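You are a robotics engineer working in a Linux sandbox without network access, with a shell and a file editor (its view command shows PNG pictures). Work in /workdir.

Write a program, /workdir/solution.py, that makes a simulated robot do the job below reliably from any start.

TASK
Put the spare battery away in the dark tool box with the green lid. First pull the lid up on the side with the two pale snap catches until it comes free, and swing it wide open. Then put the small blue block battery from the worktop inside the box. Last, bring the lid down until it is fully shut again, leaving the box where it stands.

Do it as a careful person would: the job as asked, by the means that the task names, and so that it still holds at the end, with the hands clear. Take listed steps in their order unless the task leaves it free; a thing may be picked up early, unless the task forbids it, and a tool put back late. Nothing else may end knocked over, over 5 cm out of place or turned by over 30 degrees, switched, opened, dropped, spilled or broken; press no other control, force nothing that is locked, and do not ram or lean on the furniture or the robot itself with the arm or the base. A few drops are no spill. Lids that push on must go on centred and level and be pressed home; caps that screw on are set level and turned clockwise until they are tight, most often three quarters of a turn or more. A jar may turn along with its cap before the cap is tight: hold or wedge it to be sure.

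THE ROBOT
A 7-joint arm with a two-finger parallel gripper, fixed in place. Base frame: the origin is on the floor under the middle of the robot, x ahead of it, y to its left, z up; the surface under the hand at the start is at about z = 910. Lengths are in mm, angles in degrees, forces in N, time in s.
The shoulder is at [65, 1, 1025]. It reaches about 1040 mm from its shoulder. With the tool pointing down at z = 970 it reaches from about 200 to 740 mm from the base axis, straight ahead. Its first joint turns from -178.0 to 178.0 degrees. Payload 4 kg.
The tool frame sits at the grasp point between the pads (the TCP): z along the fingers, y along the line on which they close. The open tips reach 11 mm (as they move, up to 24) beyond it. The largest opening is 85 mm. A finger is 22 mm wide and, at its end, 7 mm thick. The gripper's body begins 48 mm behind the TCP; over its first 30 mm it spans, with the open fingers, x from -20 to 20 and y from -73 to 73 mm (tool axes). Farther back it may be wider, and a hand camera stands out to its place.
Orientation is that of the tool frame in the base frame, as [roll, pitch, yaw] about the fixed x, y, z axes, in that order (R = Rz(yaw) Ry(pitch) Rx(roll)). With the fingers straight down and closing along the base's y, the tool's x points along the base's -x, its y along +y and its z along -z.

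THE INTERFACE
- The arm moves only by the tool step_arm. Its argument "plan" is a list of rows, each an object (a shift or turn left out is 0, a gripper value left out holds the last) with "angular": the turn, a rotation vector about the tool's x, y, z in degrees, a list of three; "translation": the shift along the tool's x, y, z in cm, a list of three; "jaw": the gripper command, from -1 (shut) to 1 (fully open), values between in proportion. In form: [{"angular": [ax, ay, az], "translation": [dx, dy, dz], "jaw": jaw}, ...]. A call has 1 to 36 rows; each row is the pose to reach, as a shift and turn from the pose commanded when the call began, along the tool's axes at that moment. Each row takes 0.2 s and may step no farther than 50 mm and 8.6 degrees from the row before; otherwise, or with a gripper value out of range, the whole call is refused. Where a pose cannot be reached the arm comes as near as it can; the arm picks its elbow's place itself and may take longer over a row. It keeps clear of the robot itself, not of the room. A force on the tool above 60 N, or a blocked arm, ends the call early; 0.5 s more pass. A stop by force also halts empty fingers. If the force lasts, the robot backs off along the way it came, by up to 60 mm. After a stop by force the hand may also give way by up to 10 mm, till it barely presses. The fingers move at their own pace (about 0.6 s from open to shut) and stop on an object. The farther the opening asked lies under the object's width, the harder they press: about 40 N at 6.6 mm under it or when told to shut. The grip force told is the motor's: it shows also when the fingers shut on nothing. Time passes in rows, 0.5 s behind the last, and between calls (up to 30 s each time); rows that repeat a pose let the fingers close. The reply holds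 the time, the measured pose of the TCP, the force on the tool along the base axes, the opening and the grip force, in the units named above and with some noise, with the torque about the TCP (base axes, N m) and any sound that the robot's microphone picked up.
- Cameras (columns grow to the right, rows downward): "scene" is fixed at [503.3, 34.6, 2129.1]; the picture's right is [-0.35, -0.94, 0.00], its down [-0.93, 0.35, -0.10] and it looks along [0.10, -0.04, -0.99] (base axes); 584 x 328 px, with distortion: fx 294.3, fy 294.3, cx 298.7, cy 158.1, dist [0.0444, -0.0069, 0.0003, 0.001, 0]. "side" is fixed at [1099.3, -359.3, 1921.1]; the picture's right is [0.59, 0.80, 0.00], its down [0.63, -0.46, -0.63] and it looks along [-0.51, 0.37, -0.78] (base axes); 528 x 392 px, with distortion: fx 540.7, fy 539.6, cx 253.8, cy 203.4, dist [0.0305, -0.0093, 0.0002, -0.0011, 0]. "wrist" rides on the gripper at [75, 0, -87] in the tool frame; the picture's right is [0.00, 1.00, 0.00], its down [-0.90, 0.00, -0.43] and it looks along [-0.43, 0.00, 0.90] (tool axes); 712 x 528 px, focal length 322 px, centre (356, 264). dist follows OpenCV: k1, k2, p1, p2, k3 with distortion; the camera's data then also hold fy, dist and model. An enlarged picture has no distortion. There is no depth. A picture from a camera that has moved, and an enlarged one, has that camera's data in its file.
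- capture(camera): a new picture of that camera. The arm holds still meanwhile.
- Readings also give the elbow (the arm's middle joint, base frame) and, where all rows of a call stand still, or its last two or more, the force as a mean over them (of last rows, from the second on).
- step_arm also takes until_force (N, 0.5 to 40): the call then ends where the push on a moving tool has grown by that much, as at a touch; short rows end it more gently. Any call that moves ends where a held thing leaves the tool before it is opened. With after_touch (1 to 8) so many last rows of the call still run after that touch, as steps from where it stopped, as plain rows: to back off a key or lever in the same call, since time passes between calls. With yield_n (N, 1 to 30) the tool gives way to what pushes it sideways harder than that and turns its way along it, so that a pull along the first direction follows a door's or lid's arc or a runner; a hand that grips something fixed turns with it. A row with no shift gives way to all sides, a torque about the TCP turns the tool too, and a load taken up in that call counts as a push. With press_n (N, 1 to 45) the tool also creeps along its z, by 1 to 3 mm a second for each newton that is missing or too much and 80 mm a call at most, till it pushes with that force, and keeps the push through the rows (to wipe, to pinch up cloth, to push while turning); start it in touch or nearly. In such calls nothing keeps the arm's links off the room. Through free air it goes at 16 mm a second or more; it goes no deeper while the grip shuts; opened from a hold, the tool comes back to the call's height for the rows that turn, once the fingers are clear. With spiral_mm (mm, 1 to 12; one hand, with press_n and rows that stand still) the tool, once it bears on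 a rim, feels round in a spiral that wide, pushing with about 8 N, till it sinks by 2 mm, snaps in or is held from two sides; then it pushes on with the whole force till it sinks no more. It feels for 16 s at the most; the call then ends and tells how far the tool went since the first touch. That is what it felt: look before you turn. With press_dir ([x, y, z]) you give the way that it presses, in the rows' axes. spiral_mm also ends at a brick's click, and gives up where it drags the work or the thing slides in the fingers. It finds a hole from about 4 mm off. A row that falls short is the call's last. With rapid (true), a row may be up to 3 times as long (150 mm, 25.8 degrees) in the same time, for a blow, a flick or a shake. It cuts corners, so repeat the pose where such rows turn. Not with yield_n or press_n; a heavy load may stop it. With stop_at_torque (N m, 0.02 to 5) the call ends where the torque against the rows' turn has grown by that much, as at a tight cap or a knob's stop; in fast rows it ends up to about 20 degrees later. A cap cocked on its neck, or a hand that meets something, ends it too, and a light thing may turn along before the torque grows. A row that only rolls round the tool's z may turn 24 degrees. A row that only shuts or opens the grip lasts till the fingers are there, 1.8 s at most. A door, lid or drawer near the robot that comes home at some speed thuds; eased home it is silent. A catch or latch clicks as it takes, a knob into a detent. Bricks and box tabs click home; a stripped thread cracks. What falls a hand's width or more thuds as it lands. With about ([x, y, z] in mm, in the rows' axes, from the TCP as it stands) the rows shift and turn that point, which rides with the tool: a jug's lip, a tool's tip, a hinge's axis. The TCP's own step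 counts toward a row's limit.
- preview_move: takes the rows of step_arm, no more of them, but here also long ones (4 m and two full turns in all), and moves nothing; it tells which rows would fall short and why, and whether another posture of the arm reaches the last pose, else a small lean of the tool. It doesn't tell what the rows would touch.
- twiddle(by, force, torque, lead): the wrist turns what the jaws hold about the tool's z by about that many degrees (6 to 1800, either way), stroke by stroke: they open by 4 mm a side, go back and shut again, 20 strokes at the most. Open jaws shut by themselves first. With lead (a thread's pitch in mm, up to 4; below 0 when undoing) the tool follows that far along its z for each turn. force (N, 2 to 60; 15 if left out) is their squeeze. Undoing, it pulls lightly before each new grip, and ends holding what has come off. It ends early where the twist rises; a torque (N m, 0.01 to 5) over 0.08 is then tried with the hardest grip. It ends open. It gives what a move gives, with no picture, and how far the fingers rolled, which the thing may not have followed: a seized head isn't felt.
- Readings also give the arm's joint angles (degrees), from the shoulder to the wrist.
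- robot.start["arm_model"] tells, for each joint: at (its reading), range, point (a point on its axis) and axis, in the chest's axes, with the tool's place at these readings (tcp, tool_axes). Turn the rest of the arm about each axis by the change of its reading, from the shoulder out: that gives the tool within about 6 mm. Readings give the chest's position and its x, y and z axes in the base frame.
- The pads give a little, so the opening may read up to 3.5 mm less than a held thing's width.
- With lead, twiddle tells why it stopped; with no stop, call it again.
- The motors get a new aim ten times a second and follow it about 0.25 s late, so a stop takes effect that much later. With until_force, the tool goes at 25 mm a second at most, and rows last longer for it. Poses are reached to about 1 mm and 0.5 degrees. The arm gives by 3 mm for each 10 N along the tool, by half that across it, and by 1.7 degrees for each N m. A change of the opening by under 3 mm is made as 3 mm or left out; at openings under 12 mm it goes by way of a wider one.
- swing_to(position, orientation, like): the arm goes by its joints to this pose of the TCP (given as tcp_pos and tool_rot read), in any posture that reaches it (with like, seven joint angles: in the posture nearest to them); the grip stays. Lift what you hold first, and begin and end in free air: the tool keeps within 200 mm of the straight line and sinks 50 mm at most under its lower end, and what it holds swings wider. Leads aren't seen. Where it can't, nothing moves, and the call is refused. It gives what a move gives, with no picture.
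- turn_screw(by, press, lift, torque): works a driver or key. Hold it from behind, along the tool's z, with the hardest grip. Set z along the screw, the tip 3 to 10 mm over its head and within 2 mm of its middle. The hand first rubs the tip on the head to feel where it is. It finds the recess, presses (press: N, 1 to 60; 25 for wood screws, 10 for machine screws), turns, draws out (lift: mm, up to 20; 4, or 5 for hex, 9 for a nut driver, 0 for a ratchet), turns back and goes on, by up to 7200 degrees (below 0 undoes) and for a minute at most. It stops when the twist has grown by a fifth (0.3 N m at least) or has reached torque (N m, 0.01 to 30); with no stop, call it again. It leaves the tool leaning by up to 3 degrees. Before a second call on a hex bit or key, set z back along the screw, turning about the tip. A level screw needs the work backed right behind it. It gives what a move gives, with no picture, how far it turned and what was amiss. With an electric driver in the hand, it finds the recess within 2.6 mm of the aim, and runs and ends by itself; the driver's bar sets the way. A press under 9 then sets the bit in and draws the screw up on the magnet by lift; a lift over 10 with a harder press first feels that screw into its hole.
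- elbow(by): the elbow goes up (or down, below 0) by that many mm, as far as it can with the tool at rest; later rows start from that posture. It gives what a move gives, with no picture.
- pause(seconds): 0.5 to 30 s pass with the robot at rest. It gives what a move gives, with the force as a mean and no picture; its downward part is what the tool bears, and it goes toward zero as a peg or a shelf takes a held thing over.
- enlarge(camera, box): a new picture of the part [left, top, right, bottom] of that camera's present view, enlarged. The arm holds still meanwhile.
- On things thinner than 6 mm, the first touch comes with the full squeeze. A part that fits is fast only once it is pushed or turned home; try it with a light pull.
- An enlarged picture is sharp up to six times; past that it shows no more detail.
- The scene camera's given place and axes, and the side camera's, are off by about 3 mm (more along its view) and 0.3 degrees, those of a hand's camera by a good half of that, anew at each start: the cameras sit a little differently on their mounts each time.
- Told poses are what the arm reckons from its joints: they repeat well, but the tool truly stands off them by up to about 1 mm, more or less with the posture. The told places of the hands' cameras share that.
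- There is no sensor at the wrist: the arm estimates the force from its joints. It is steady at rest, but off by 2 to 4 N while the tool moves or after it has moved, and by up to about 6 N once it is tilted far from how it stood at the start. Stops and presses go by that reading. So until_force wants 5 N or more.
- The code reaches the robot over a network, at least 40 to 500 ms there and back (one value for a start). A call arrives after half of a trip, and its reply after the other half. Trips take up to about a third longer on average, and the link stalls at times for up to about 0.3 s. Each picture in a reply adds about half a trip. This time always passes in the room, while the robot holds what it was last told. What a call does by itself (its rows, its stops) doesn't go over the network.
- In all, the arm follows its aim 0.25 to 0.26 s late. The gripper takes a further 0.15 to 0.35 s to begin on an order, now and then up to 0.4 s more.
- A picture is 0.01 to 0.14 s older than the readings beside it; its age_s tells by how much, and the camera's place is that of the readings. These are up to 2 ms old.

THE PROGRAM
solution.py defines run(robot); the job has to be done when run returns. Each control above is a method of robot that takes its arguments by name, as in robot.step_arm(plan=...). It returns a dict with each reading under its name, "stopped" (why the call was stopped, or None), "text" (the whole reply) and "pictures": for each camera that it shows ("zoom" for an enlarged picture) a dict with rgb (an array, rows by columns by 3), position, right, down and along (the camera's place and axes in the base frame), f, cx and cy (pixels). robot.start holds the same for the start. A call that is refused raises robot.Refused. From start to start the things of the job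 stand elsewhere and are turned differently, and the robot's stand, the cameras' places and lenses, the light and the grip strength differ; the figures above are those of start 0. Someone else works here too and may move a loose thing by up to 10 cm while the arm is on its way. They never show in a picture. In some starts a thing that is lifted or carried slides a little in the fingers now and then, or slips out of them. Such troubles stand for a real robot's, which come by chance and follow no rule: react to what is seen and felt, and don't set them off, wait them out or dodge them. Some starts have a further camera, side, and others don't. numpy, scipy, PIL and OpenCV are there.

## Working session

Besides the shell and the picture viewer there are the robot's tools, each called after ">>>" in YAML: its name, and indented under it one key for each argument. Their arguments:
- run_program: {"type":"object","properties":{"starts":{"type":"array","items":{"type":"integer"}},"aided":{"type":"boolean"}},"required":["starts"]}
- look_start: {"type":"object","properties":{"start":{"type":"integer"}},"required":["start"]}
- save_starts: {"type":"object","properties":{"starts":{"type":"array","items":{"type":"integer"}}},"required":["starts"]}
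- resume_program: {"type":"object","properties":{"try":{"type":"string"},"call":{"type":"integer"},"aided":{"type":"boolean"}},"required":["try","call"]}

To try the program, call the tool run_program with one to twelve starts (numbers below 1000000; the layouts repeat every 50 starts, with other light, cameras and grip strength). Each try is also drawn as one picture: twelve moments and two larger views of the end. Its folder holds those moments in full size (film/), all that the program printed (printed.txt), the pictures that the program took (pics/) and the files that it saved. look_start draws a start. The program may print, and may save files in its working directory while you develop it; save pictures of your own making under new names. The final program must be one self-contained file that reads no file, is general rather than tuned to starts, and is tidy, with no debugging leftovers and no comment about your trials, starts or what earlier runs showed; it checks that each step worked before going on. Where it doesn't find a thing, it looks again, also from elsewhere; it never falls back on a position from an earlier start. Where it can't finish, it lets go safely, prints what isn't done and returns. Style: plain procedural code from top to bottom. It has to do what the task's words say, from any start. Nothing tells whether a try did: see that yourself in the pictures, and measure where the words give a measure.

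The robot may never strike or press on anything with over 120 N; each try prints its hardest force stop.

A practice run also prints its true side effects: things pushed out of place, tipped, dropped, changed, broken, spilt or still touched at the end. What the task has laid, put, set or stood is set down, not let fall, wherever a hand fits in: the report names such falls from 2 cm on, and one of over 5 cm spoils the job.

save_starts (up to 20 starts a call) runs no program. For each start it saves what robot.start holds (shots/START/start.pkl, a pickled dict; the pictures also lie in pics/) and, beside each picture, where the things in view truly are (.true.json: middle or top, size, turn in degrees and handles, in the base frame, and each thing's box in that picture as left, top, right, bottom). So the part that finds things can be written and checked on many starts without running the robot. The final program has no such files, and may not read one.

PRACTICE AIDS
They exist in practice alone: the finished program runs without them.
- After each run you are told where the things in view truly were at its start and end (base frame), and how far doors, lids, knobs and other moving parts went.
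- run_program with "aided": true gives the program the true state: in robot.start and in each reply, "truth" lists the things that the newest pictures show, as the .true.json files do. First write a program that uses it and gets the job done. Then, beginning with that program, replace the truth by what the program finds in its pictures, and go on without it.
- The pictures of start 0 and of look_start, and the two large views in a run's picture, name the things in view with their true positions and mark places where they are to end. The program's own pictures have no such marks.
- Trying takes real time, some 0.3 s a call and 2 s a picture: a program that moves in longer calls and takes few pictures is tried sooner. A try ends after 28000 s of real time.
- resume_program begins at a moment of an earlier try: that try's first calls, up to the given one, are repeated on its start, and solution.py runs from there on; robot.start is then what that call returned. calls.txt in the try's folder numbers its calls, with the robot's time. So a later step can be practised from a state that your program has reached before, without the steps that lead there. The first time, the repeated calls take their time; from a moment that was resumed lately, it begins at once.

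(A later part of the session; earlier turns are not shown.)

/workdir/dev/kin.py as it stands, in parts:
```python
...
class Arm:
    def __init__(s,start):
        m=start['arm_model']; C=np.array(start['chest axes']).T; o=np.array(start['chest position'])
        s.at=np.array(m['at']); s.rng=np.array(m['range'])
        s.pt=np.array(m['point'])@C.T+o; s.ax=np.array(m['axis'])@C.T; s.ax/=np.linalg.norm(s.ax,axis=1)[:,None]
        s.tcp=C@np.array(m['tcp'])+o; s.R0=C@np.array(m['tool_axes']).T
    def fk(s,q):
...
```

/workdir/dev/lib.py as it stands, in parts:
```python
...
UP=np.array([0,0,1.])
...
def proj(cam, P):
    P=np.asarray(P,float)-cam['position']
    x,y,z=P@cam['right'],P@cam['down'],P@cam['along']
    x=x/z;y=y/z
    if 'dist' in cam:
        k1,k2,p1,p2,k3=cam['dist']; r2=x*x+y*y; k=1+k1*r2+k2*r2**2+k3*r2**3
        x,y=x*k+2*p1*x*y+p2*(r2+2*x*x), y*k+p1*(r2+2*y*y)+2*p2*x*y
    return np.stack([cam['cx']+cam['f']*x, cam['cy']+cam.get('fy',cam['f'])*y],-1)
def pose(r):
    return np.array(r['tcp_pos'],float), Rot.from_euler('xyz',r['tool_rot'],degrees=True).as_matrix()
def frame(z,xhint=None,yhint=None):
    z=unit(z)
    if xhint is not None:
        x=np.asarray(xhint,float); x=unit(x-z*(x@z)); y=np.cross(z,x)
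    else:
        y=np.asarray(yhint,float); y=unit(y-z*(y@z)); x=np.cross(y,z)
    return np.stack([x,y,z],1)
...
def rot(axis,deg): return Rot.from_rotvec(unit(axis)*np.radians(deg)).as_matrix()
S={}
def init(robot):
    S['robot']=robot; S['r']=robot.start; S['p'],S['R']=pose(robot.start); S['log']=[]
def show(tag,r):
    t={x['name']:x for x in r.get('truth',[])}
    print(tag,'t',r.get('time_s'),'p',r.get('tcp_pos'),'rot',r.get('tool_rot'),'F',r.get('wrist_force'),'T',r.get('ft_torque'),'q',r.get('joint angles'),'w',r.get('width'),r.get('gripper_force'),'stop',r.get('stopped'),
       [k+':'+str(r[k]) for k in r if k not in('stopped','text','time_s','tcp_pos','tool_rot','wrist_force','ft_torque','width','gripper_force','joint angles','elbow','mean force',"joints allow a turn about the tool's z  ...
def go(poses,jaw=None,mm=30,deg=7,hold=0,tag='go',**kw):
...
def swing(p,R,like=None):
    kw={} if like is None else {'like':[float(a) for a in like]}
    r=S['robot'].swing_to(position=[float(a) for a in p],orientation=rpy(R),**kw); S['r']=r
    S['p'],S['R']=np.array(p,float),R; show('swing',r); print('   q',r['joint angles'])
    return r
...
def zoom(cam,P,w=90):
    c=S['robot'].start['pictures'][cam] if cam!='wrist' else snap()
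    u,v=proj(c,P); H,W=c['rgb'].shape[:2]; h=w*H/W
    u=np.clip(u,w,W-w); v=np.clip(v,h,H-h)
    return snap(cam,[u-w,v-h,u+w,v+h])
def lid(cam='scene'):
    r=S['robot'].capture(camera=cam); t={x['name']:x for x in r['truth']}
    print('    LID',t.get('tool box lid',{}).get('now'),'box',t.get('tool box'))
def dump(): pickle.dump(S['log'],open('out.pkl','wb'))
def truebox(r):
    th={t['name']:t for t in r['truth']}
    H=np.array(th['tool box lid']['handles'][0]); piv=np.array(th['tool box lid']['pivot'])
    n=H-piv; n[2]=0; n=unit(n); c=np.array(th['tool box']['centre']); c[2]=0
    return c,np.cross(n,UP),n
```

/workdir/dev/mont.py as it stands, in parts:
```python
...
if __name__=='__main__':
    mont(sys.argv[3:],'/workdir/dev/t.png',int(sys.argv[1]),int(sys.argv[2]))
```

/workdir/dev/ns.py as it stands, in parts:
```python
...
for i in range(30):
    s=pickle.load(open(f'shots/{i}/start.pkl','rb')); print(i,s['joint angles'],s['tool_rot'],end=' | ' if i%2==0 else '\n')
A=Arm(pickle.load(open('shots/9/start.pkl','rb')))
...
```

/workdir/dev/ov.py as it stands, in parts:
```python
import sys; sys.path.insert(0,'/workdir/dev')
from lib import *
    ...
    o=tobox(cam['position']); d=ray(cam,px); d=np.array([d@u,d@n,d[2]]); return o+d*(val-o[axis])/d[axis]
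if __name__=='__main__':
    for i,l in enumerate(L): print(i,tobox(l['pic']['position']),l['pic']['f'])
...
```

>>> run_program:
  starts: [9]
  aided: true

```text
start 9: the program ran to its end; ended at 34 s after 16 calls; force stops 0; side effects: none; picture: runs/009_start9/film.png
truly, at the start (base frame, mm): tool box lid middle [668.0, -154.0, 1077.0], turned to -0.0 degrees (shut 0.0, open 105.0); new battery middle [443.0, 176.0, 918.0], turned -54.0 degrees; tool box middle [668.0, -155.0, 971.0], turned -154.0 degrees
truly, at the end (base frame, mm): tool box lid middle [668.0, -154.0, 1077.0], turned to -0.0 degrees (shut 0.0, open 105.0); new battery middle [443.0, 176.0, 918.0], turned -54.0 degrees; tool box middle [668.0, -155.0, 971.0], turned -154.0 degrees; roasting trivet middle [695.0, 200.0, 922.0], turned -90.0 degrees
truly, parts that move: tool box lid turns from 0 (shut) to 105 (open) degrees: -0 at the start, -0 to -0 on the way, -0 at the end
swing t 7.6 p [519.7, 50.1, 1249.8] rot [91.2, -40.3, 87.8] F [-1.6, -1.7, -0.7] T [0.46, -0.54, 0.4] q [47.9, -15.0, 20.5, 138.7, 136.3, 45.7, -91.1] w 85.1 0.1 stop None []
   q [47.9, -15.0, 20.5, 138.7, 136.3, 45.7, -91.1]
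go t 8.9 p [519.7, 49.9, 1250.0] rot [91.1, -40.3, 87.8] F [-1.8, -1.7, -0.8] T [0.46, -0.54, 0.39] q [47.9, -15.1, 20.5, 138.7, 136.3, 45.6, -91.1] w 85.1 0.2 stop None []
go t 11.2 p [520.1, 50.0, 1250.3] rot [91.6, -40.1, 87.5] F [-1.0, -0.8, 1.2] T [0.43, -0.29, 0.22] q [47.7, -15.3, 20.3, 138.3, 135.7, 44.9, -90.1] w 19.1 0.2 stop None []
go t 15.1 p [519.7, 49.7, 1250.2] rot [-91.7, -49.7, -90.0] F [-2.1, 0.6, -0.9] T [0.39, -0.42, -0.07] q [69.4, -19.1, 35.2, 138.9, 131.0, 51.8, -172.1] w 19.1 0.0 stop None []
go t 21.6 p [519.9, 50.4, 1249.8] rot [91.3, 49.7, 89.6] F [-2.5, 0.7, -1.6] T [0.34, -0.52, -0.02] q [31.4, -13.6, 8.1, 138.4, 141.0, 41.8, -7.4] w 19.1 0.2 stop None []
go t 23.5 p [519.9, 50.5, 1249.8] rot [91.3, 49.7, 89.6] F [-2.5, 0.6, -1.6] T [0.33, -0.54, -0.01] q [31.4, -13.6, 8.1, 138.4, 141.0, 41.8, -7.4] w 7.9 0.1 stop None []
go t 25.1 p [519.9, 50.4, 1249.8] rot [91.3, 49.7, 89.6] F [-2.5, 0.6, -1.7] T [0.34, -0.55, -0.01] q [31.4, -13.6, 8.1, 138.4, 141.0, 41.8, -7.4] w 13.2 0.1 stop None []
go t 26.5 p [519.9, 50.4, 1249.8] rot [91.3, 49.7, 89.6] F [-2.4, 0.6, -1.7] T [0.34, -0.56, -0.02] q [31.4, -13.6, 8.1, 138.4, 141.0, 41.8, -7.4] w 17.2 0.0 stop None []
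go t 28.3 p [519.9, 50.4, 1249.8] rot [91.3, 49.7, 89.6] F [-2.5, 0.6, -1.7] T [0.33, -0.58, -0.01] q [31.4, -13.6, 8.1, 138.4, 141.0, 41.8, -7.4] w 21.1 0.1 stop None []
go t 30.1 p [519.9, 50.4, 1249.8] rot [91.3, 49.7, 89.6] F [-2.4, 0.5, -1.7] T [0.35, -0.56, 0.01] q [31.4, -13.6, 8.1, 138.4, 141.0, 41.8, -7.4] w 30.0 0.0 stop None []
go t 31.9 p [519.9, 50.4, 1249.8] rot [91.3, 49.7, 89.6] F [-2.5, 0.5, -1.7] T [0.32, -0.56, 0.01] q [31.4, -13.6, 8.1, 138.4, 141.0, 41.8, -7.4] w 41.9 0.0 stop None []
go t 33.8 p [519.9, 50.4, 1249.8] rot [91.3, 49.7, 89.6] F [-2.5, 0.5, -1.8] T [0.32, -0.57, 0.01] q [31.4, -13.6, 8.1, 138.4, 141.0, 41.8, -7.4] w 64.0 0.0 stop None []
```

```bash
cd /workdir; cat > dev/grid.py <<'E'
import sys; sys.path.insert(0,'/workdir/dev')
from lib import *
L=pickle.load(open('runs/009_start9/out.pkl','rb'))
out=[]
for i,l in enumerate(L):
    p,R=pose(l['r']); cam=l['pic']
    ax=1 if i<2 else 0
    k=2.6
    zz,aa=np.meshgrid(np.arange(-240,50,1/k),np.arange(-110,110,1/k))
    P=p+zz[...,None]*R[:,2]+aa[...,None]*R[:,ax]
    uv=proj(cam,P).astype(np.float32)
    im=cv2.remap(cam['rgb'],uv[...,0],uv[...,1],cv2.INTER_LINEAR)
    im=(255*(im/255.)**0.6).astype(np.uint8)
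    for z in range(-240,50,20):
        cv2.line(im,(int((z+240)*k),0),(int((z+240)*k),2000),(255,255,0) if z==0 else (0,160,255),1); cv2.putText(im,str(z),(int((z+240)*k)+2,12),0,0.4,(255,0,0))
    for a in range(-100,110,20):
        cv2.line(im,(0,int((a+110)*k)),(2000,int((a+110)*k)),(255,255,0) if a==0 else (0,160,255),1); cv2.putText(im,str(a),(2,int((a+110)*k)-2),0,0.4,(255,0,0))
    out.append(im)
cv2.imwrite('dev/t.png',np.vstack([np.hstack(out[:2]),np.hstack(out[2:])])[...,::-1])
E
python3 dev/grid.py
```

```text
(no output)
```

View /workdir/dev/t.png

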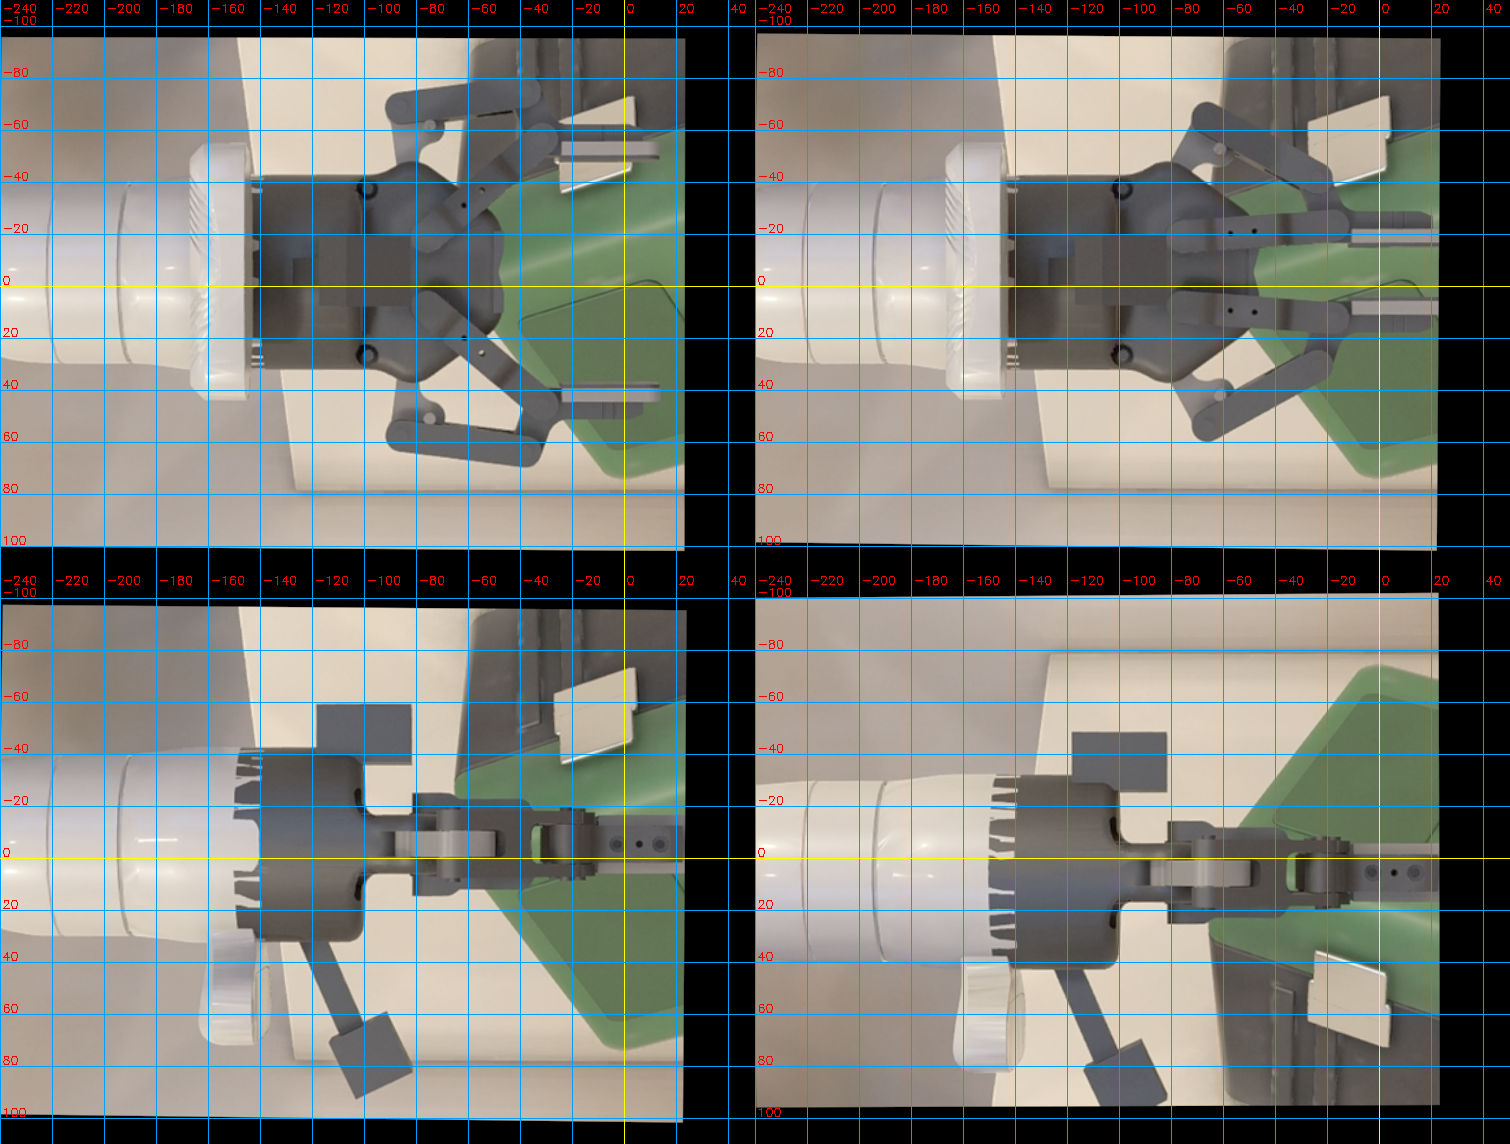

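```bash
cd /workdir; cat > dev/rect.py <<'E'
import sys; sys.path.insert(0,'/workdir/dev')
from lib import *
def rect(cam,z,x0=-300,x1=1300,y0=-700,y1=700,k=0.4):
    X,Y=np.meshgrid(np.arange(x1,x0,-1/k),np.arange(y1,y0,-1/k),indexing='ij')
    uv=proj(cam,np.stack([X,Y,0*X+z],-1)).astype(np.float32)
    im=cv2.remap(cam['rgb'],uv[...,0],uv[...,1],cv2.INTER_LINEAR)
    for x in range(-200,1300,100): cv2.line(im,(0,int((x1-x)*k)),(12 if x%500 else 2000,int((x1-x)*k)),(255,255,0),1); cv2.putText(im,str(x),(14,int((x1-x)*k)),0,0.35,(255,255,0))
    for y in range(-600,700,200): cv2.line(im,(int((y1-y)*k),0),(int((y1-y)*k),12 if y else 2000),(255,255,0),1); cv2.putText(im,str(y),(int((y1-y)*k),22),0,0.35,(255,255,0))
    return im
if __name__=='__main__':
    ims=[rect(pickle.load(open(f'shots/{i}/start.pkl','rb'))['pictures']['scene'],910) for i in (0,1,17,23,26,8)]
    cv2.imwrite('dev/t.png',np.vstack([np.hstack(ims[:3]),np.hstack(ims[3:])])[...,::-1])
    for i in range(30):
        P=pickle.load(open(f'shots/{i}/start.pkl','rb'))['pictures']
        print(i,P['scene']['position'],P['scene']['f'],P['side']['position'],P['side']['f'],P['wrist']['f'])
E
python3 dev/rect.py
```

```text
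0 [ 503.3   34.6 2129.1] 294.3 [1099.3 -359.3 1921.1] 540.7 322.4
1 [ 660.5  -44.2 2152.4] 298.4 [ 110.4  633.3 1721.7] 388.7 322.4
2 [ 610.4 -278.4 2003.7] 450.5 [ 766.   461.  1844.6] 525.0 322.4
3 [ 779.4  237.4 2018.9] 342.4 [ 362.7  895.2 2040.3] 521.3 322.4
4 [ 534.4 -138.1 2053.7] 450.5 [ 435.2  443.4 1801.1] 407.3 322.4
5 [ 413.8 -336.  2098.1] 450.5 [ 654.6  771.2 1654.8] 452.0 322.4
6 [ 736.3  160.4 2044.6] 450.5 [ 122.5 1198.  1983.2] 540.7 322.4
7 [ 744.  -162.1 2131.7] 440.2 [ 239.1  510.4 1760.7] 392.6 322.4
8 [ 767.  -273.4 2014.7] 326.2 [ 872.8  528.7 1644.3] 421.4 322.4
9 [ 376.6 -179.  2111.2] 450.5 [ 465.   665.2 1771.1] 377.1 322.4
10 [ 197.9 -222.6 2066.1] 450.5 [ 125.4  691.7 1661.3] 354.5 322.4
11 [ 653.    39.2 2129.4] 450.5 [ 136.3  756.7 2076. ] 509.2 322.4
12 [ 562.5   26.2 2003.1] 450.5 [ 329.7  590.1 1709.2] 445.8 322.4
13 [ 790.9  134.6 1968.9] 450.5 [ 263.2  650.  1998.7] 540.7 322.4
14 [ 211.2 -174.2 2038.7] 450.5 [1049.1 -460.9 2184.7] 520.3 322.4
15 [ 474.8 -328.4 2044.4] 450.5 [1161.8 -289.3 1952.9] 381.7 322.4
16 [ 809.6  212.  2130.7] 450.5 [ 364.   697.  1860.4] 361.8 322.4
17 [ 476.2  173.4 2199.7] 256.1 [ 257.8  776.6 1827.7] 334.3 322.4
18 [ 819.5 -379.1 2039.1] 400.4 [ 751.1  594.3 1696.1] 490.6 322.4
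19 [ 750.6  137.9 2019.1] 441.5 [  41.7  577.8 1681.2] 410.2 322.4
20 [ 599.9  -40.3 2138.5] 405.5 [1269.  -238.7 2244.3] 511.4 322.4
21 [ 607.1  143.3 2176.6] 450.5 [ 726.6  877.2 1673.9] 447.0 322.4
22 [ 820.3 -211.6 2062.4] 328.4 [ 790.7  403.3 1877.8] 531.7 322.4
23 [ 399.5  384.9 2136.2] 239.0 [ 446.2  894.9 1787.7] 347.7 322.4
24 [ 830.4 -348.8 1969.2] 303.7 [ 648.5  564.2 1631.6] 425.1 322.4
25 [ 779.1 -261.7 1996.5] 341.3 [ 860.   505.4 1697.2] 473.2 322.4
26 [ 424.5  369.9 2075.6] 289.1 [ 579.9  824.4 1693.3] 368.7 322.4
27 [ 384.    -6.1 2015.1] 291.0 [ 824.1  468.3 1824.6] 502.6 322.4
28 [ 571.1 -109.3 2121.4] 314.4 [ 339.3  760.6 1707.3] 393.7 322.4
29 [ 553.7 -174.6 2104.6] 309.9 [1127.4 -464.8 2229.1] 496.4 322.4
```

View /workdir/dev/t.png

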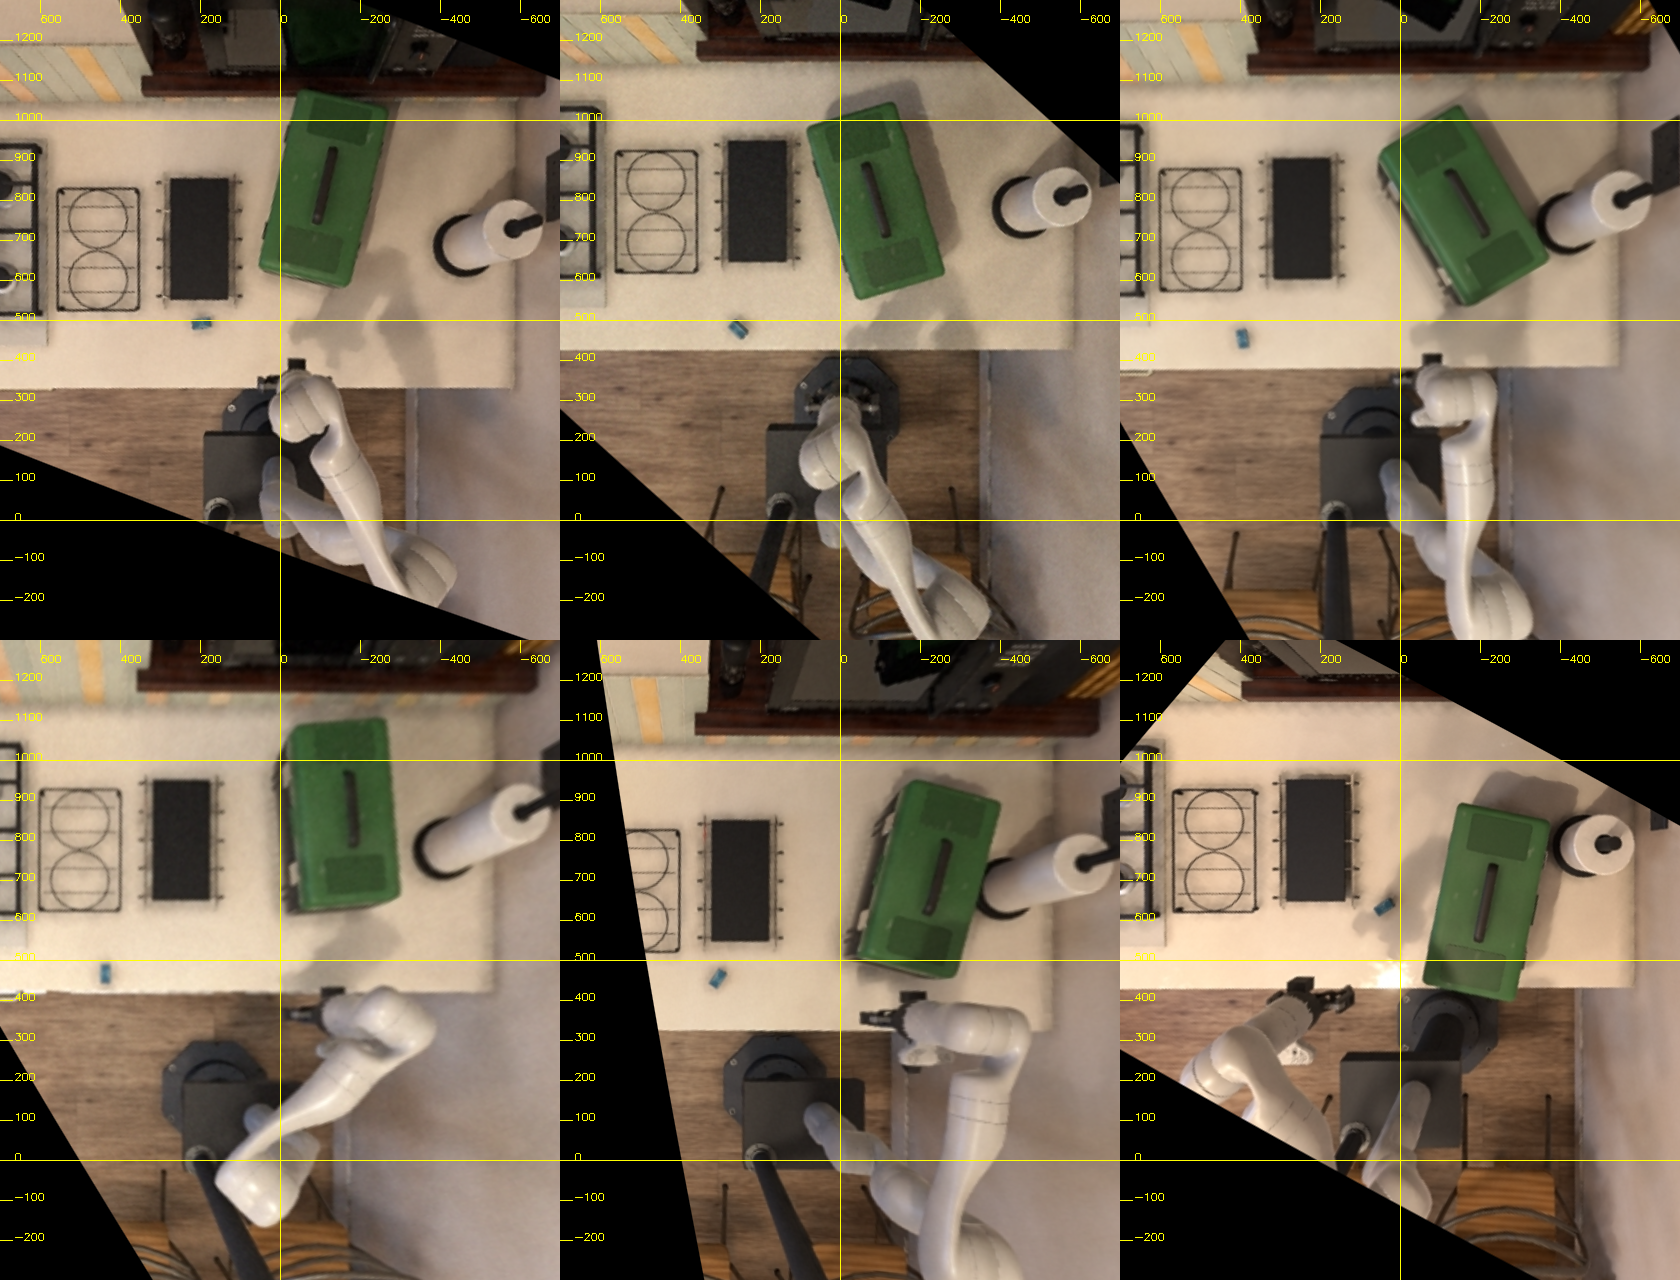

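```bash
cd /workdir; cat > dev/offs.py <<'E'
import sys,json; sys.path.insert(0,'/workdir/dev')
from lib import *
def rect(cam,z,x0,x1,y0,y1,st=5):
    X,Y=np.meshgrid(np.arange(x0,x1,st),np.arange(y0,y1,st),indexing='ij')
    uv=proj(cam,np.stack([X,Y,0*X+z],-1).astype(float)).astype(np.float32)
    g=cv2.remap(cam['rgb'],uv[...,0],uv[...,1],cv2.INTER_LINEAR,borderMode=cv2.BORDER_REPLICATE).astype(np.float32).mean(2)
    return g
T=rect(pickle.load(open('shots/0/start.pkl','rb'))['pictures']['scene'],925,500,880,80,330)
out={}
for i in range(30):
    s=pickle.load(open(f'shots/{i}/start.pkl','rb')); M=0
    for c in ('scene','side'):
        M=M+cv2.matchTemplate(rect(s['pictures'][c],925,400,1080,-70,480),T,cv2.TM_CCOEFF_NORMED)
    a,b=np.unravel_index(M.argmax(),M.shape); dx,dy=a*5-100,b*5-150
    th={}
    for c in ['scene','side','wrist']:
        for t in json.load(open(f'shots/{i}/pics/000_{c}.true.json'))['things']: th.setdefault(t['name'],t)
    print(i,dx,dy,round(float(M.max()),2),th.get('roasting trivet',{}).get('centre'),th.get('utensil drawer',{}).get('handles'))
    out[i]=dict(off=(round(dx/50)*50,round(dy/50)*50),th=th)
pickle.dump(out,open('dev/layouts.pkl','wb'))
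E
python3 dev/offs.py
```

```text
0 0 0 1.86 [695.0, 200.0, 922.0] None
1 100 0 1.9 None None
2 -5 50 1.28 None [[327.0, -246.0, 877.0]]
3 95 60 1.4 None None
4 25 0 1.09 None None
5 45 5 1.66 None None
6 45 -50 1.55 [745.0, 150.0, 922.0] [[377.0, -346.0, 877.0]]
7 45 0 1.72 None None
8 100 5 1.23 [795.0, 200.0, 922.0] None
9 -5 5 1.68 None None
10 45 0 1.77 [745.0, 200.0, 922.0] [[377.0, -296.0, 877.0]]
11 45 55 1.47 None None
12 40 55 1.31 None None
13 35 -45 0.82 [745.0, 150.0, 922.0] [[377.0, -346.0, 877.0]]
14 10 -10 1.85 [695.0, 200.0, 922.0] None
15 90 -5 1.83 None None
16 -5 50 1.67 None [[327.0, -246.0, 877.0]]
17 50 45 1.93 None None
18 50 -5 1.17 [745.0, 200.0, 922.0] None
19 -5 55 1.74 [695.0, 250.0, 922.0] None
20 45 0 1.74 None None
21 45 -5 1.52 None None
22 45 0 1.15 [745.0, 200.0, 922.0] None
23 95 50 1.91 None None
24 40 -45 1.3 [745.0, 150.0, 922.0] None
25 95 10 1.18 None [[427.0, -296.0, 877.0]]
26 -5 50 1.88 None [[327.0, -246.0, 877.0]]
27 100 -40 1.25 None None
28 -5 0 1.87 [695.0, 200.0, 922.0] None
29 40 0 1.9 [745.0, 200.0, 922.0] None
```

```bash
cd /workdir; cat > dev/feas.py <<'E'
import sys; sys.path.insert(0,'/workdir/dev')
from lib import *
import itertools
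def arm_model(start):
    m=start['arm_model']; C=np.array(start['chest axes']).T; o=np.array(start['chest position'])
    ax=np.array(m['axis'])@C.T
    return dict(at=np.array(m['at']),rng=np.array(m['range']),pt=np.array(m['point'])@C.T+o,ax=ax/np.linalg.norm(ax,axis=1)[:,None],tcp=C@np.array(m['tcp'])+o,R=C@np.array(m['tool_axes']).T)
def fk(A,q):
    N=len(q); R=np.tile(np.eye(3),(N,1,1)); t=np.zeros((N,3)); P=[];X=[]
    for i in range(7):
        P.append(R@A['pt'][i]+t); X.append(R@A['ax'][i])
        R=R@Rot.from_rotvec(np.radians(q[:,i:i+1]-A['at'][i])*A['ax'][i]).as_matrix()
        t=P[-1]-R@A['pt'][i]
    return R@A['tcp']+t,R@A['R'],np.stack(P,1),np.stack(X,1)
def ik(A,p,R,q,it=40):
    for k in range(it):
        a,B,P,X=fk(A,q)
        e=np.concatenate([p-a,200*Rot.from_matrix(R@B.transpose(0,2,1)).as_rotvec()],1)
        err=np.linalg.norm(e,axis=1)
        if err.max()<0.3: break
        J=np.concatenate([np.cross(X,a[:,None]-P),200*X],2)
        dq=np.degrees(J@np.linalg.solve(J.transpose(0,2,1)@J+100*np.eye(6),e[...,None]))[...,0]
        dq*=np.minimum(1,20/np.abs(dq).max(1,keepdims=True).clip(1e-9))
        q=np.clip(q+dq,A['rng'][:,0],A['rng'][:,1])
    return q,err
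def blk(x,y,z,st=12):
    g=[np.linspace(a,b,max(2,int(np.ceil((b-a)/st))+1)) for a,b in (x,y,z)]
    P=np.stack(np.meshgrid(*g,indexing='ij'),-1).reshape(-1,3)
    return P[((P==P.min(0))|(P==P.max(0))).sum(1)>=2]
def hand(w):
    h=w/2; P=[]
    for s in (1,-1):
        f=np.vstack([blk((-13.5,13.5),(h,h+27),(-30,-12)),blk((-17.5,17.5),(0,h+12),(-80,-24)),blk((-13,13),(40,65),(-75,-55)),blk((-13,13),(30,52),(-55,-35))]); f[:,1]*=s; P.append(f)
    P+=[blk((-20,20),(-42,42),(-100,-66)),blk((-54,-31),(-15,15),(-118,-82)),blk((65,97),(-13,13),(-114,-82)),blk((32,78),(-47,47),(-164,-137))]
    a=np.radians(np.arange(0,360,30))
    P+=[np.stack([38*np.cos(a),38*np.sin(a),0*a+z],1) for z in range(-100,-241,-20)]
    return np.vstack(P)
def sdbox(P,lo,hi):
    d=np.maximum(np.array(lo)-P,P-np.array(hi)); return np.linalg.norm(d.clip(0),axis=-1)+d.max(-1).clip(max=0)
def sdcyl(P,c,r,top):
    d=np.stack([np.linalg.norm(P[...,:2]-c,axis=-1)-r,P[...,2]-top],-1); return np.linalg.norm(d.clip(0),axis=-1)+d.max(-1).clip(max=0)
HINGE=np.array([0,-106,1034.])
def room(P,roll):
    return np.minimum.reduce([sdcyl(P,roll,60,1156),sdcyl(P,roll,14,1240),P[...,1]-(roll[1]-125),roll[0]+320-P[...,0],sdbox(P,(roll[0]-350,-999,0),(2000,2000,915))])
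def boxd(P,c,M,th):
    Q=(P-c)@M; L=(Q-HINGE)@rot([1,0,0],th)+HINGE
    return np.minimum.reduce([sdbox(Q,(-200,-104,910),(200,104,1033)),sdbox(L,(-200,-104,1034),(200,104,1060)),sdbox(L,(-196,-99,1034),(196,99,1086)),sdbox(L,(-72,-12,1034),(72,12,1114)),sdbox(L*[0,1,1]+np.abs(L)*[1,0,0],(98,100,1005),(142,110,1062))])
def grip(psi,phi,cam,beta=0):
    s=np.sign(psi) or 1
    R=frame([np.sin(np.radians(psi)),-np.cos(np.radians(psi)),0],yhint=[0,0,cam])
    R=rot([1,0,0],beta)@rot([0,1,0],s*phi)@R
    corners=np.array([[11,0,24],[-11,0,24]])@R.T; k=corners[:,1].argmin()
    a=0 if phi==0 else -s*28
    return np.array([a,104,1040])-corners[k],R
if __name__=='__main__':
    Ls=pickle.load(open('dev/layouts.pkl','rb')); Hd=hand(20)
    rs=np.random.RandomState(0)
    for i in range(30):
        A=arm_model(pickle.load(open(f'shots/{i}/start.pkl','rb')))
        c,u,n=truebox({'truth':list(Ls[i]['th'].values())}); M=np.stack([u,n,UP],1); roll=np.array([680,-460])+Ls[i]['off']
        res={}
        for phi in (0,15,30,45):
            C=[]
            for psi,cam in itertools.product((-78,-72,-65,-60,-50,-40,-20,0,20,40,50,60,65,72,78),(1,-1)):
                if phi and abs(psi)<60: continue
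                p,R=grip(psi,phi,cam); path=[];cl=1e9
                for th in np.arange(0,106,7.5):
                    T=rot([1,0,0],th); pp=c+M@(HINGE+T@(p-HINGE)); RR=M@T@R; path.append((pp,RR))
                    P=Hd@RR.T+pp; cl=min(cl,room(P,roll).min()-8,boxd(P,c,M,th).min())
                if cl>2: C.append((psi,cam,cl,path))
            if not C: res[phi]=[]; continue
            K=24
            q=np.tile(np.array([0,40,0,80,0,0,0.]),(len(C)*K,1))+rs.uniform(-1,1,(len(C)*K,7))*[60,20,80,30,170,90,170]
            ok=np.ones(len(q),bool)
            for j in range(15):
                pp=np.repeat([x[3][j][0] for x in C],K,0); RR=np.repeat([x[3][j][1] for x in C],K,0)
                q1,err=ik(A,pp,RR,q,60 if j==0 else 8)
                ok&=(err<1)&((q1-A['rng'][:,0]).min(1)>3)&((A['rng'][:,1]-q1).min(1)>3)
                if j: ok&=np.abs(q1-q).max(1)<25
                q=q1; _,_,P,_=fk(A,q)
                S_=np.concatenate([P[:,a,None]+(P[:,b]-P[:,a])[:,None]*np.linspace(0,1,6)[:,None] for a,b in((1,3),(3,5),(5,6))],1)[:,:-2]
                ok&=np.minimum(room(S_,roll),boxd(S_,c,M,j*7.5)).min(1)>62
            ok=ok.reshape(-1,K).any(1)
            res[phi]=[(x[0],x[1],int(x[2])) for x,o in zip(C,ok) if o]
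        print(i,'yaw',Ls[i]['th']['tool box']['yaw'],[len(v) for v in res.values()],res[0] or res[15] or res[30] or res[45],flush=True)
E
time python3 dev/feas.py
```

```text
0 yaw -13.0 [2, 1, 4, 4] [(-60, -1, 9), (-50, -1, 21)]
1 yaw 16.0 [1, 1, 4, 6] [(-60, -1, 9)]
2 yaw 5.0 [0, 0, 2, 6] [(-65, 1, 2), (-60, 1, 5)]
3 yaw 135.0 [3, 1, 4, 8] [(40, 1, 25), (50, 1, 21), (60, 1, 9)]
4 yaw -100.0 [0, 0, 0, 0] []
5 yaw -27.0 [2, 1, 0, 0] [(-60, -1, 9), (-50, -1, 21)]
6 yaw 152.0 [2, 1, 4, 8] [(50, 1, 21), (60, 1, 9)]
7 yaw -167.0 [0, 0, 0, 0] []
8 yaw -12.0 [2, 1, 4, 8] [(-60, -1, 9), (-50, -1, 21)]
9 yaw -154.0 [0, 0, 0, 0] []
10 yaw -85.0 [0, 0, 0, 0] []
11 yaw 164.0 [4, 1, 4, 2] [(40, 1, 25), (40, -1, 19), (50, 1, 21), (60, 1, 9)]
12 yaw 5.0 [5, 1, 4, 8] [(-60, -1, 9), (-50, -1, 21), (-40, 1, 19), (-40, -1, 25), (-20, -1, 32)]
13 yaw -176.0 [1, 1, 0, 0] [(60, 1, 9)]
14 yaw 8.0 [4, 1, 4, 8] [(-60, -1, 9), (-50, -1, 21), (-40, 1, 19), (-40, -1, 25)]
15 yaw -1.0 [0, 0, 2, 4] [(-65, 1, 2), (-60, 1, 5)]
16 yaw 156.0 [4, 1, 4, 8] [(40, 1, 25), (40, -1, 19), (50, 1, 21), (60, 1, 9)]
17 yaw -150.0 [0, 0, 0, 0] []
18 yaw 12.0 [0, 0, 0, 1] [(-78, 1, 2)]
19 yaw -1.0 [3, 1, 4, 8] [(-60, -1, 9), (-50, -1, 21), (-40, -1, 25)]
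20 yaw 31.0 [0, 0, 1, 3] [(-65, 1, 2)]
21 yaw 165.0 [4, 1, 4, 8] [(40, 1, 25), (40, -1, 19), (50, 1, 21), (60, 1, 9)]
22 yaw 17.0 [0, 0, 0, 0] []
23 yaw -175.0 [1, 1, 0, 0] [(60, 1, 9)]
24 yaw -15.0 [4, 1, 4, 8] [(-60, -1, 9), (-50, -1, 21), (-40, 1, 19), (-40, -1, 25)]
25 yaw -5.0 [2, 1, 4, 8] [(-60, -1, 9), (-40, 1, 19)]
26 yaw 165.0 [4, 1, 4, 0] [(40, 1, 25), (40, -1, 19), (50, 1, 21), (60, 1, 9)]
27 yaw 180.0 [2, 1, 4, 2] [(50, 1, 21), (60, 1, 9)]
28 yaw 10.0 [1, 1, 4, 8] [(-60, -1, 9)]
29 yaw 23.0 [0, 0, 2, 8] [(-65, 1, 2), (-65, -1, 10)]
real	0m35.379s
user	0m35.492s
sys	0m0.068s
```

```bash
cd /workdir; cat > dev/mk.sh <<'E'
#!/bin/bash
cd /workdir
(cat dev/lib.py; sed -n '3,/^if __name__/p' dev/feas.py | sed '$d'; cat dev/plan0.py dev/$1.py) > solution.py
E
cat > dev/plan0.py <<'E'
def best_q(A,path,c,M,roll,ths,K=200):
    rs=np.random.RandomState(0)
    q=np.array([0,40,0,80,0,0,0.])+rs.uniform(-1,1,(K,7))*[60,20,80,30,170,90,170]
    m=np.full(K,1e9)
    for j,(p,R) in enumerate(path):
        q1,err=ik(A,np.tile(p,(K,1)),np.tile(R,(K,1,1)),q,60 if j==0 else 8)
        m=np.minimum.reduce([m,np.where(err<1,99,-99),(q1-A['rng'][:,0]).min(1),(A['rng'][:,1]-q1).min(1)])
        if j: m=np.minimum(m,40-np.abs(q1-q).max(1))
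        else: q0=q1
        q=q1; _,_,P,_=fk(A,q)
        S_=np.concatenate([P[:,a,None]+(P[:,b]-P[:,a])[:,None]*np.linspace(0,1,6)[:,None] for a,b in((1,3),(3,5),(5,6))],1)[:,:-2]
        m=np.minimum(m,(np.minimum(room(S_,roll),boxd(S_,c,M,ths[j])).min(1)-60)/2)
    k=(np.minimum(m,20)-0.02*np.abs(q0[:,2])-0.02*np.abs(q0[:,0])).argmax(); print('best',m[k],q0[k],q[k]); return q0[k]
def jw(w): return w/42.5-1
E
sed -i 's/^def show(tag,r):/def show(tag,r):\n    extra=[l for l in r["text"].split("\\n") if not l.startswith(("time_s","tcp_pos","tool_rot","wrist_force","ft_torque","width","gripper_force","joint","elbow","chest","mean force"))]\n    print(tag,r["time_s"],"p",r["tcp_pos"],"F",r["wrist_force"],"q",np.round(r["joint angles"]).astype(int).tolist(),"w",r["width"],r["gripper_force"],extra); return/' dev/lib.py
sed -i "s/,'box',t.get('tool box'))/,[t.get('tool box',{}).get(k) for k in ('centre','yaw','tilt')])/" dev/lib.py
cat > dev/e6.py <<'E'
def run(robot):
    init(robot); A=arm_model(robot.start)
    c,u,n=truebox(robot.start); M=np.stack([u,n,UP],1); roll=np.array([730,-460])
    p,R=grip(45,0,1)
    def at(th,back=0):
        T=rot([1,0,0],th); return c+M@(HINGE+T@(p+np.array([0,back,0])-HINGE)),M@T@R
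    pre=(at(0,60)[0]+UP*120,at(0)[1])
    ths=[0,0]+list(np.arange(0,106,7.5))
    q0=best_q(A,[pre,at(0,60)]+[at(t) for t in ths[2:]],c,M,roll,ths)
    go([(S['p']+UP*60,S['R'])],jaw=jw(20))
    swing(*pre,like=q0)
    go([at(0,60),at(0,15)]); go([at(0,0.5)],mm=4,hold=1)
    go([at(0,0.5)],jaw=-1,hold=2)
    zoom('side',c+M@[0,104,1040],40)
    last=0
    for th in (3,30,45,50,55,60,65,70,75,80,85,90):
        go([at(t,0.5) for t in np.linspace(last,th,2+(th-last)//4)[1:]],jaw=-1,hold=1); last=th
        lid()
        if th>=45:
            go([at(th,0.5)],jaw=jw(17),hold=6); lid()
            go([at(th,0.5)],jaw=-1,hold=2)
    go([at(90,0.5)],jaw=jw(17),hold=1)
    go([at(90,30)])
    for k in range(4): lid()
    go([at(90,30)],hold=5); lid()
    dump()
E
dev/mk.sh e6
```

```text
(no output)
```

>>> run_program:
  starts: [21]
  aided: true

```text
start 21: the program crashed; ended at 1 s after 2 calls; force stops 0; side effects: none; picture: runs/010_start21/film.png
truly, at the start (base frame, mm): tool box lid middle [788.0, -60.0, 1077.0], turned to -0.0 degrees (shut 0.0, open 105.0); new battery middle [396.0, 264.0, 918.0], turned 176.0 degrees; tool box middle [788.0, -61.0, 971.0], turned 165.0 degrees
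truly, at the end (base frame, mm): tool box lid middle [788.0, -60.0, 1077.0], turned to -0.0 degrees (shut 0.0, open 105.0); new battery middle [396.0, 264.0, 918.0], turned 176.0 degrees; tool box middle [788.0, -61.0, 971.0], turned 165.0 degrees
truly, parts that move: tool box lid turns from 0 (shut) to 105 (open) degrees: -0 at the start, -0 to -0 on the way, -0 at the end
best -99.0 [32.6 79.4  0.4  2.  90.  91.9 10.6] [-46.1  33.8 -47.5  47.2  15.7  60.8  -8.1]
go 1.2 p [373.4, -2.1, 1189.5] F [-0.3, -0.2, -1.9] q [-114, -25, -71, 78, -25, 108, -143] w 19.9 0.1 []
Traceback (most recent call last):
  File "solution.py", line 155, in run
    swing(*pre,like=q0)
    ~~~~~^^^^^^^^^^^^^^
  File "solution.py", line 57, in swing
    r=S['robot'].swing_to(position=[float(a) for a in p],orientation=rpy(R),**kw); S['r']=r
Refused: it found no way there; nothing moved
```

```bash
cd /workdir; cat $(ls -d runs/*/ | tail -1)printed.txt
```

```text
best -99.0 [32.6 79.4  0.4  2.  90.  91.9 10.6] [-46.1  33.8 -47.5  47.2  15.7  60.8  -8.1]
go 1.2 p [373.4, -2.1, 1189.5] F [-0.3, -0.2, -1.9] q [-114, -25, -71, 78, -25, 108, -143] w 19.9 0.1 []
Traceback (most recent call last):
  File "solution.py", line 155, in run
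    swing(*pre,like=q0)
    ~~~~~^^^^^^^^^^^^^^
  File "solution.py", line 57, in swing
    r=S['robot'].swing_to(position=[float(a) for a in p],orientation=rpy(R),**kw); S['r']=r
Refused: it found no way there; nothing moved
```

```bash
cd /workdir; sed -i 's/roll=np.array(\[730,-460\])/roll=np.array([680,-410])/; s/pre=(at(0,60)\[0\]+UP\*120,at(0)\[1\])/pre=(at(0,60)[0]+UP*80-at(0)[1][:,2]*60,at(0)[1])/; s/grip(45,0,1)/grip(52,0,1)/' dev/e6.py; dev/mk.sh e6
```

```text
(no output)
```

>>> run_program:
  starts: [26]
  aided: true

```text
start 26: the program ran to its end; ended at 83 s after 68 calls; force stops 0; side effects: none; picture: runs/011_start26/film.png
truly, at the start (base frame, mm): tool box lid middle [667.0, -149.0, 1077.0], turned to -0.0 degrees (shut 0.0, open 105.0); new battery middle [455.0, 303.0, 918.0], turned -35.0 degrees; tool box middle [667.0, -150.0, 971.0], turned 165.0 degrees; utensil drawer middle [565.0, -246.0, 800.0], slid to 0.0 (shut 0.0, open 430.0)
truly, at the end (base frame, mm): tool box lid middle [623.0, -317.0, 1128.0], turned to 104.1 degrees (shut 0.0, open 105.0); new battery middle [455.0, 303.0, 918.0], turned -35.0 degrees; tool box middle [667.0, -150.0, 971.0], turned 165.0 degrees; kitchen roll middle [678.0, -420.0, 1043.0], turned -77.0 degrees; front side wall socket switch middle [773.0, -528.0, 1131.0], turned to 16.0 degrees (shut 0.0, open 16.0); back side wall socket switch middle [794.0, -528.0, 1131.0], turned to 16.0 degrees (shut 0.0, open 16.0); kitchen roll holder middle [678.0, -414.0, 1076.0], turned -89.0 degrees; microwave time dial middle [1021.0, -220.0, 1163.0], turned to 0.0 degrees (shut 0.0, open 300.0); microwave start button middle [1029.0, -245.0, 1100.0], slid to -0.0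 (shut 0.0, open 2.0)
truly, parts that move: tool box lid turns from 0 (shut) to 105 (open) degrees: -0 at the start, -0 to 104.1 on the way, 104.1 at the end; utensil drawer slides from 0 (shut) to 430 (open) mm: 0 at the start, 0 to 0 on the way, 0 at the end; microwave door turns from 0 (shut) to 95 (open) degrees: 0 at the start, 0 to 0 on the way, 0 at the end; cutlery drawer slides from 0 (shut) to 430 (open) mm: 0 at the start, 0 to 0 on the way, 0 at the end; microwave time dial turns from 0 (shut) to 300 (open) degrees: 0 at the start, 0 to 0 on the way, 0 at the end; microwave start button slides from 0 (shut) to 2 (open) mm: -0 at the start, -0 to -0 on the way, -0 at the end; front side wall socket switch turns from 0 (shut) to 16 (open) degrees: 16 at the start, 16 to 16 on the way, 16 at the end; back side wall socket switch turns from 0 (shut) to 16 (open) degrees: 16 at the start, 16 to 16 on the way, 16 at the end
, -177.5, 1256.1] F [0.0, 3.3, 0.0] q [-16, 8, -9, 83, 30, 40, -12] w 8.0 37.9 []
    LID 70.0 [[667.0, -150.0, 971.0], 165.0, 0]
go 52.1 p [647.4, -177.5, 1256.1] F [0.4, 2.7, -0.4] q [-16, 8, -9, 83, 30, 40, -12] w 17.6 0.1 []
    LID 70.0 [[667.0, -150.0, 971.0], 165.0, 0]
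go 54.1 p [647.4, -177.6, 1256.1] F [0.3, 2.7, -0.4] q [-16, 8, -9, 83, 30, 40, -12] w 8.0 37.8 []
go 55.3 p [642.2, -196.8, 1262.0] F [0.2, 2.6, -1.6] q [-22, 8, -9, 81, 19, 39, -3] w 8.0 37.9 []
    LID 75.1 [[667.0, -150.0, 971.0], 165.0, 0]
go 58.0 p [642.2, -196.8, 1262.0] F [0.6, 2.0, -2.2] q [-22, 8, -9, 81, 19, 39, -3] w 17.6 0.4 []
    LID 76.4 [[667.0, -150.0, 971.0], 165.0, 0]
go 59.9 p [642.1, -196.9, 1262.1] F [0.5, 2.0, -1.8] q [-22, 8, -9, 81, 19, 39, -3] w 8.0 37.6 []
go 61.2 p [637.2, -216.1, 1265.8] F [-0.3, 2.5, -0.6] q [-28, 8, -10, 80, 7, 40, 6] w 8.0 37.6 []
    LID 80.1 [[667.0, -150.0, 971.0], 165.0, 0]
go 63.9 p [637.1, -216.4, 1265.7] F [0.1, 1.9, -1.5] q [-28, 8, -10, 80, 7, 40, 6] w 17.6 0.3 []
    LID 81.5 [[667.0, -150.0, 971.0], 165.0, 0]
go 66.0 p [637.0, -216.5, 1266.0] F [0.0, 1.6, -0.8] q [-28, 8, -10, 80, 7, 40, 5] w 8.0 38.1 []
go 67.3 p [632.2, -235.9, 1268.2] F [-1.1, 1.8, 1.4] q [-34, 9, -10, 78, -4, 41, 14] w 8.0 37.2 []
    LID 85.1 [[667.0, -150.0, 971.0], 165.0, 0]
go 70.0 p [631.9, -236.0, 1267.1] F [-0.8, 1.3, -1.0] q [-34, 9, -10, 78, -4, 41, 14] w 17.6 0.5 []
    LID 86.5 [[667.0, -150.0, 971.0], 165.0, 0]
go 72.1 p [632.0, -236.2, 1268.3] F [-0.3, 1.3, -0.8] q [-34, 9, -10, 78, -4, 41, 13] w 8.0 37.7 []
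go 73.4 p [627.0, -255.5, 1268.6] F [-1.9, 2.5, 1.0] q [-39, 10, -11, 77, -14, 43, 20] w 8.0 37.3 []
    LID 90.1 [[667.0, -150.0, 971.0], 165.0, 0]
go 75.9 p [626.7, -255.9, 1267.6] F [-0.4, 2.5, -1.5] q [-39, 10, -11, 77, -14, 43, 20] w 17.6 0.2 []
    LID 91.5 [[667.0, -150.0, 971.0], 165.0, 0]
go 77.8 p [626.8, -255.7, 1268.1] F [-0.1, 1.0, -0.4] q [-39, 10, -11, 77, -14, 44, 20] w 8.0 37.9 []
go 79.2 p [626.7, -256.0, 1267.9] F [0.2, 1.0, -0.9] q [-39, 10, -11, 77, -14, 44, 20] w 17.6 0.8 []
go 80.2 p [627.3, -255.1, 1298.3] F [-1.0, 1.9, -1.6] q [-38, 10, -10, 71, -12, 49, 18] w 17.6 0.1 []
    LID 104.1 [[667.0, -150.0, 971.0], 165.0, 0]
    LID 104.1 [[667.0, -150.0, 971.0], 165.0, 0]
    LID 104.1 [[667.0, -150.0, 971.0], 165.0, 0]
    LID 104.1 [[667.0, -150.0, 971.0], 165.0, 0]
go 83.1 p [627.1, -255.4, 1297.8] F [-1.0, 2.4, -1.8] q [-38, 10, -10, 71, -12, 49, 18] w 17.6 0.0 []
    LID 104.1 [[667.0, -150.0, 971.0], 165.0, 0]
```

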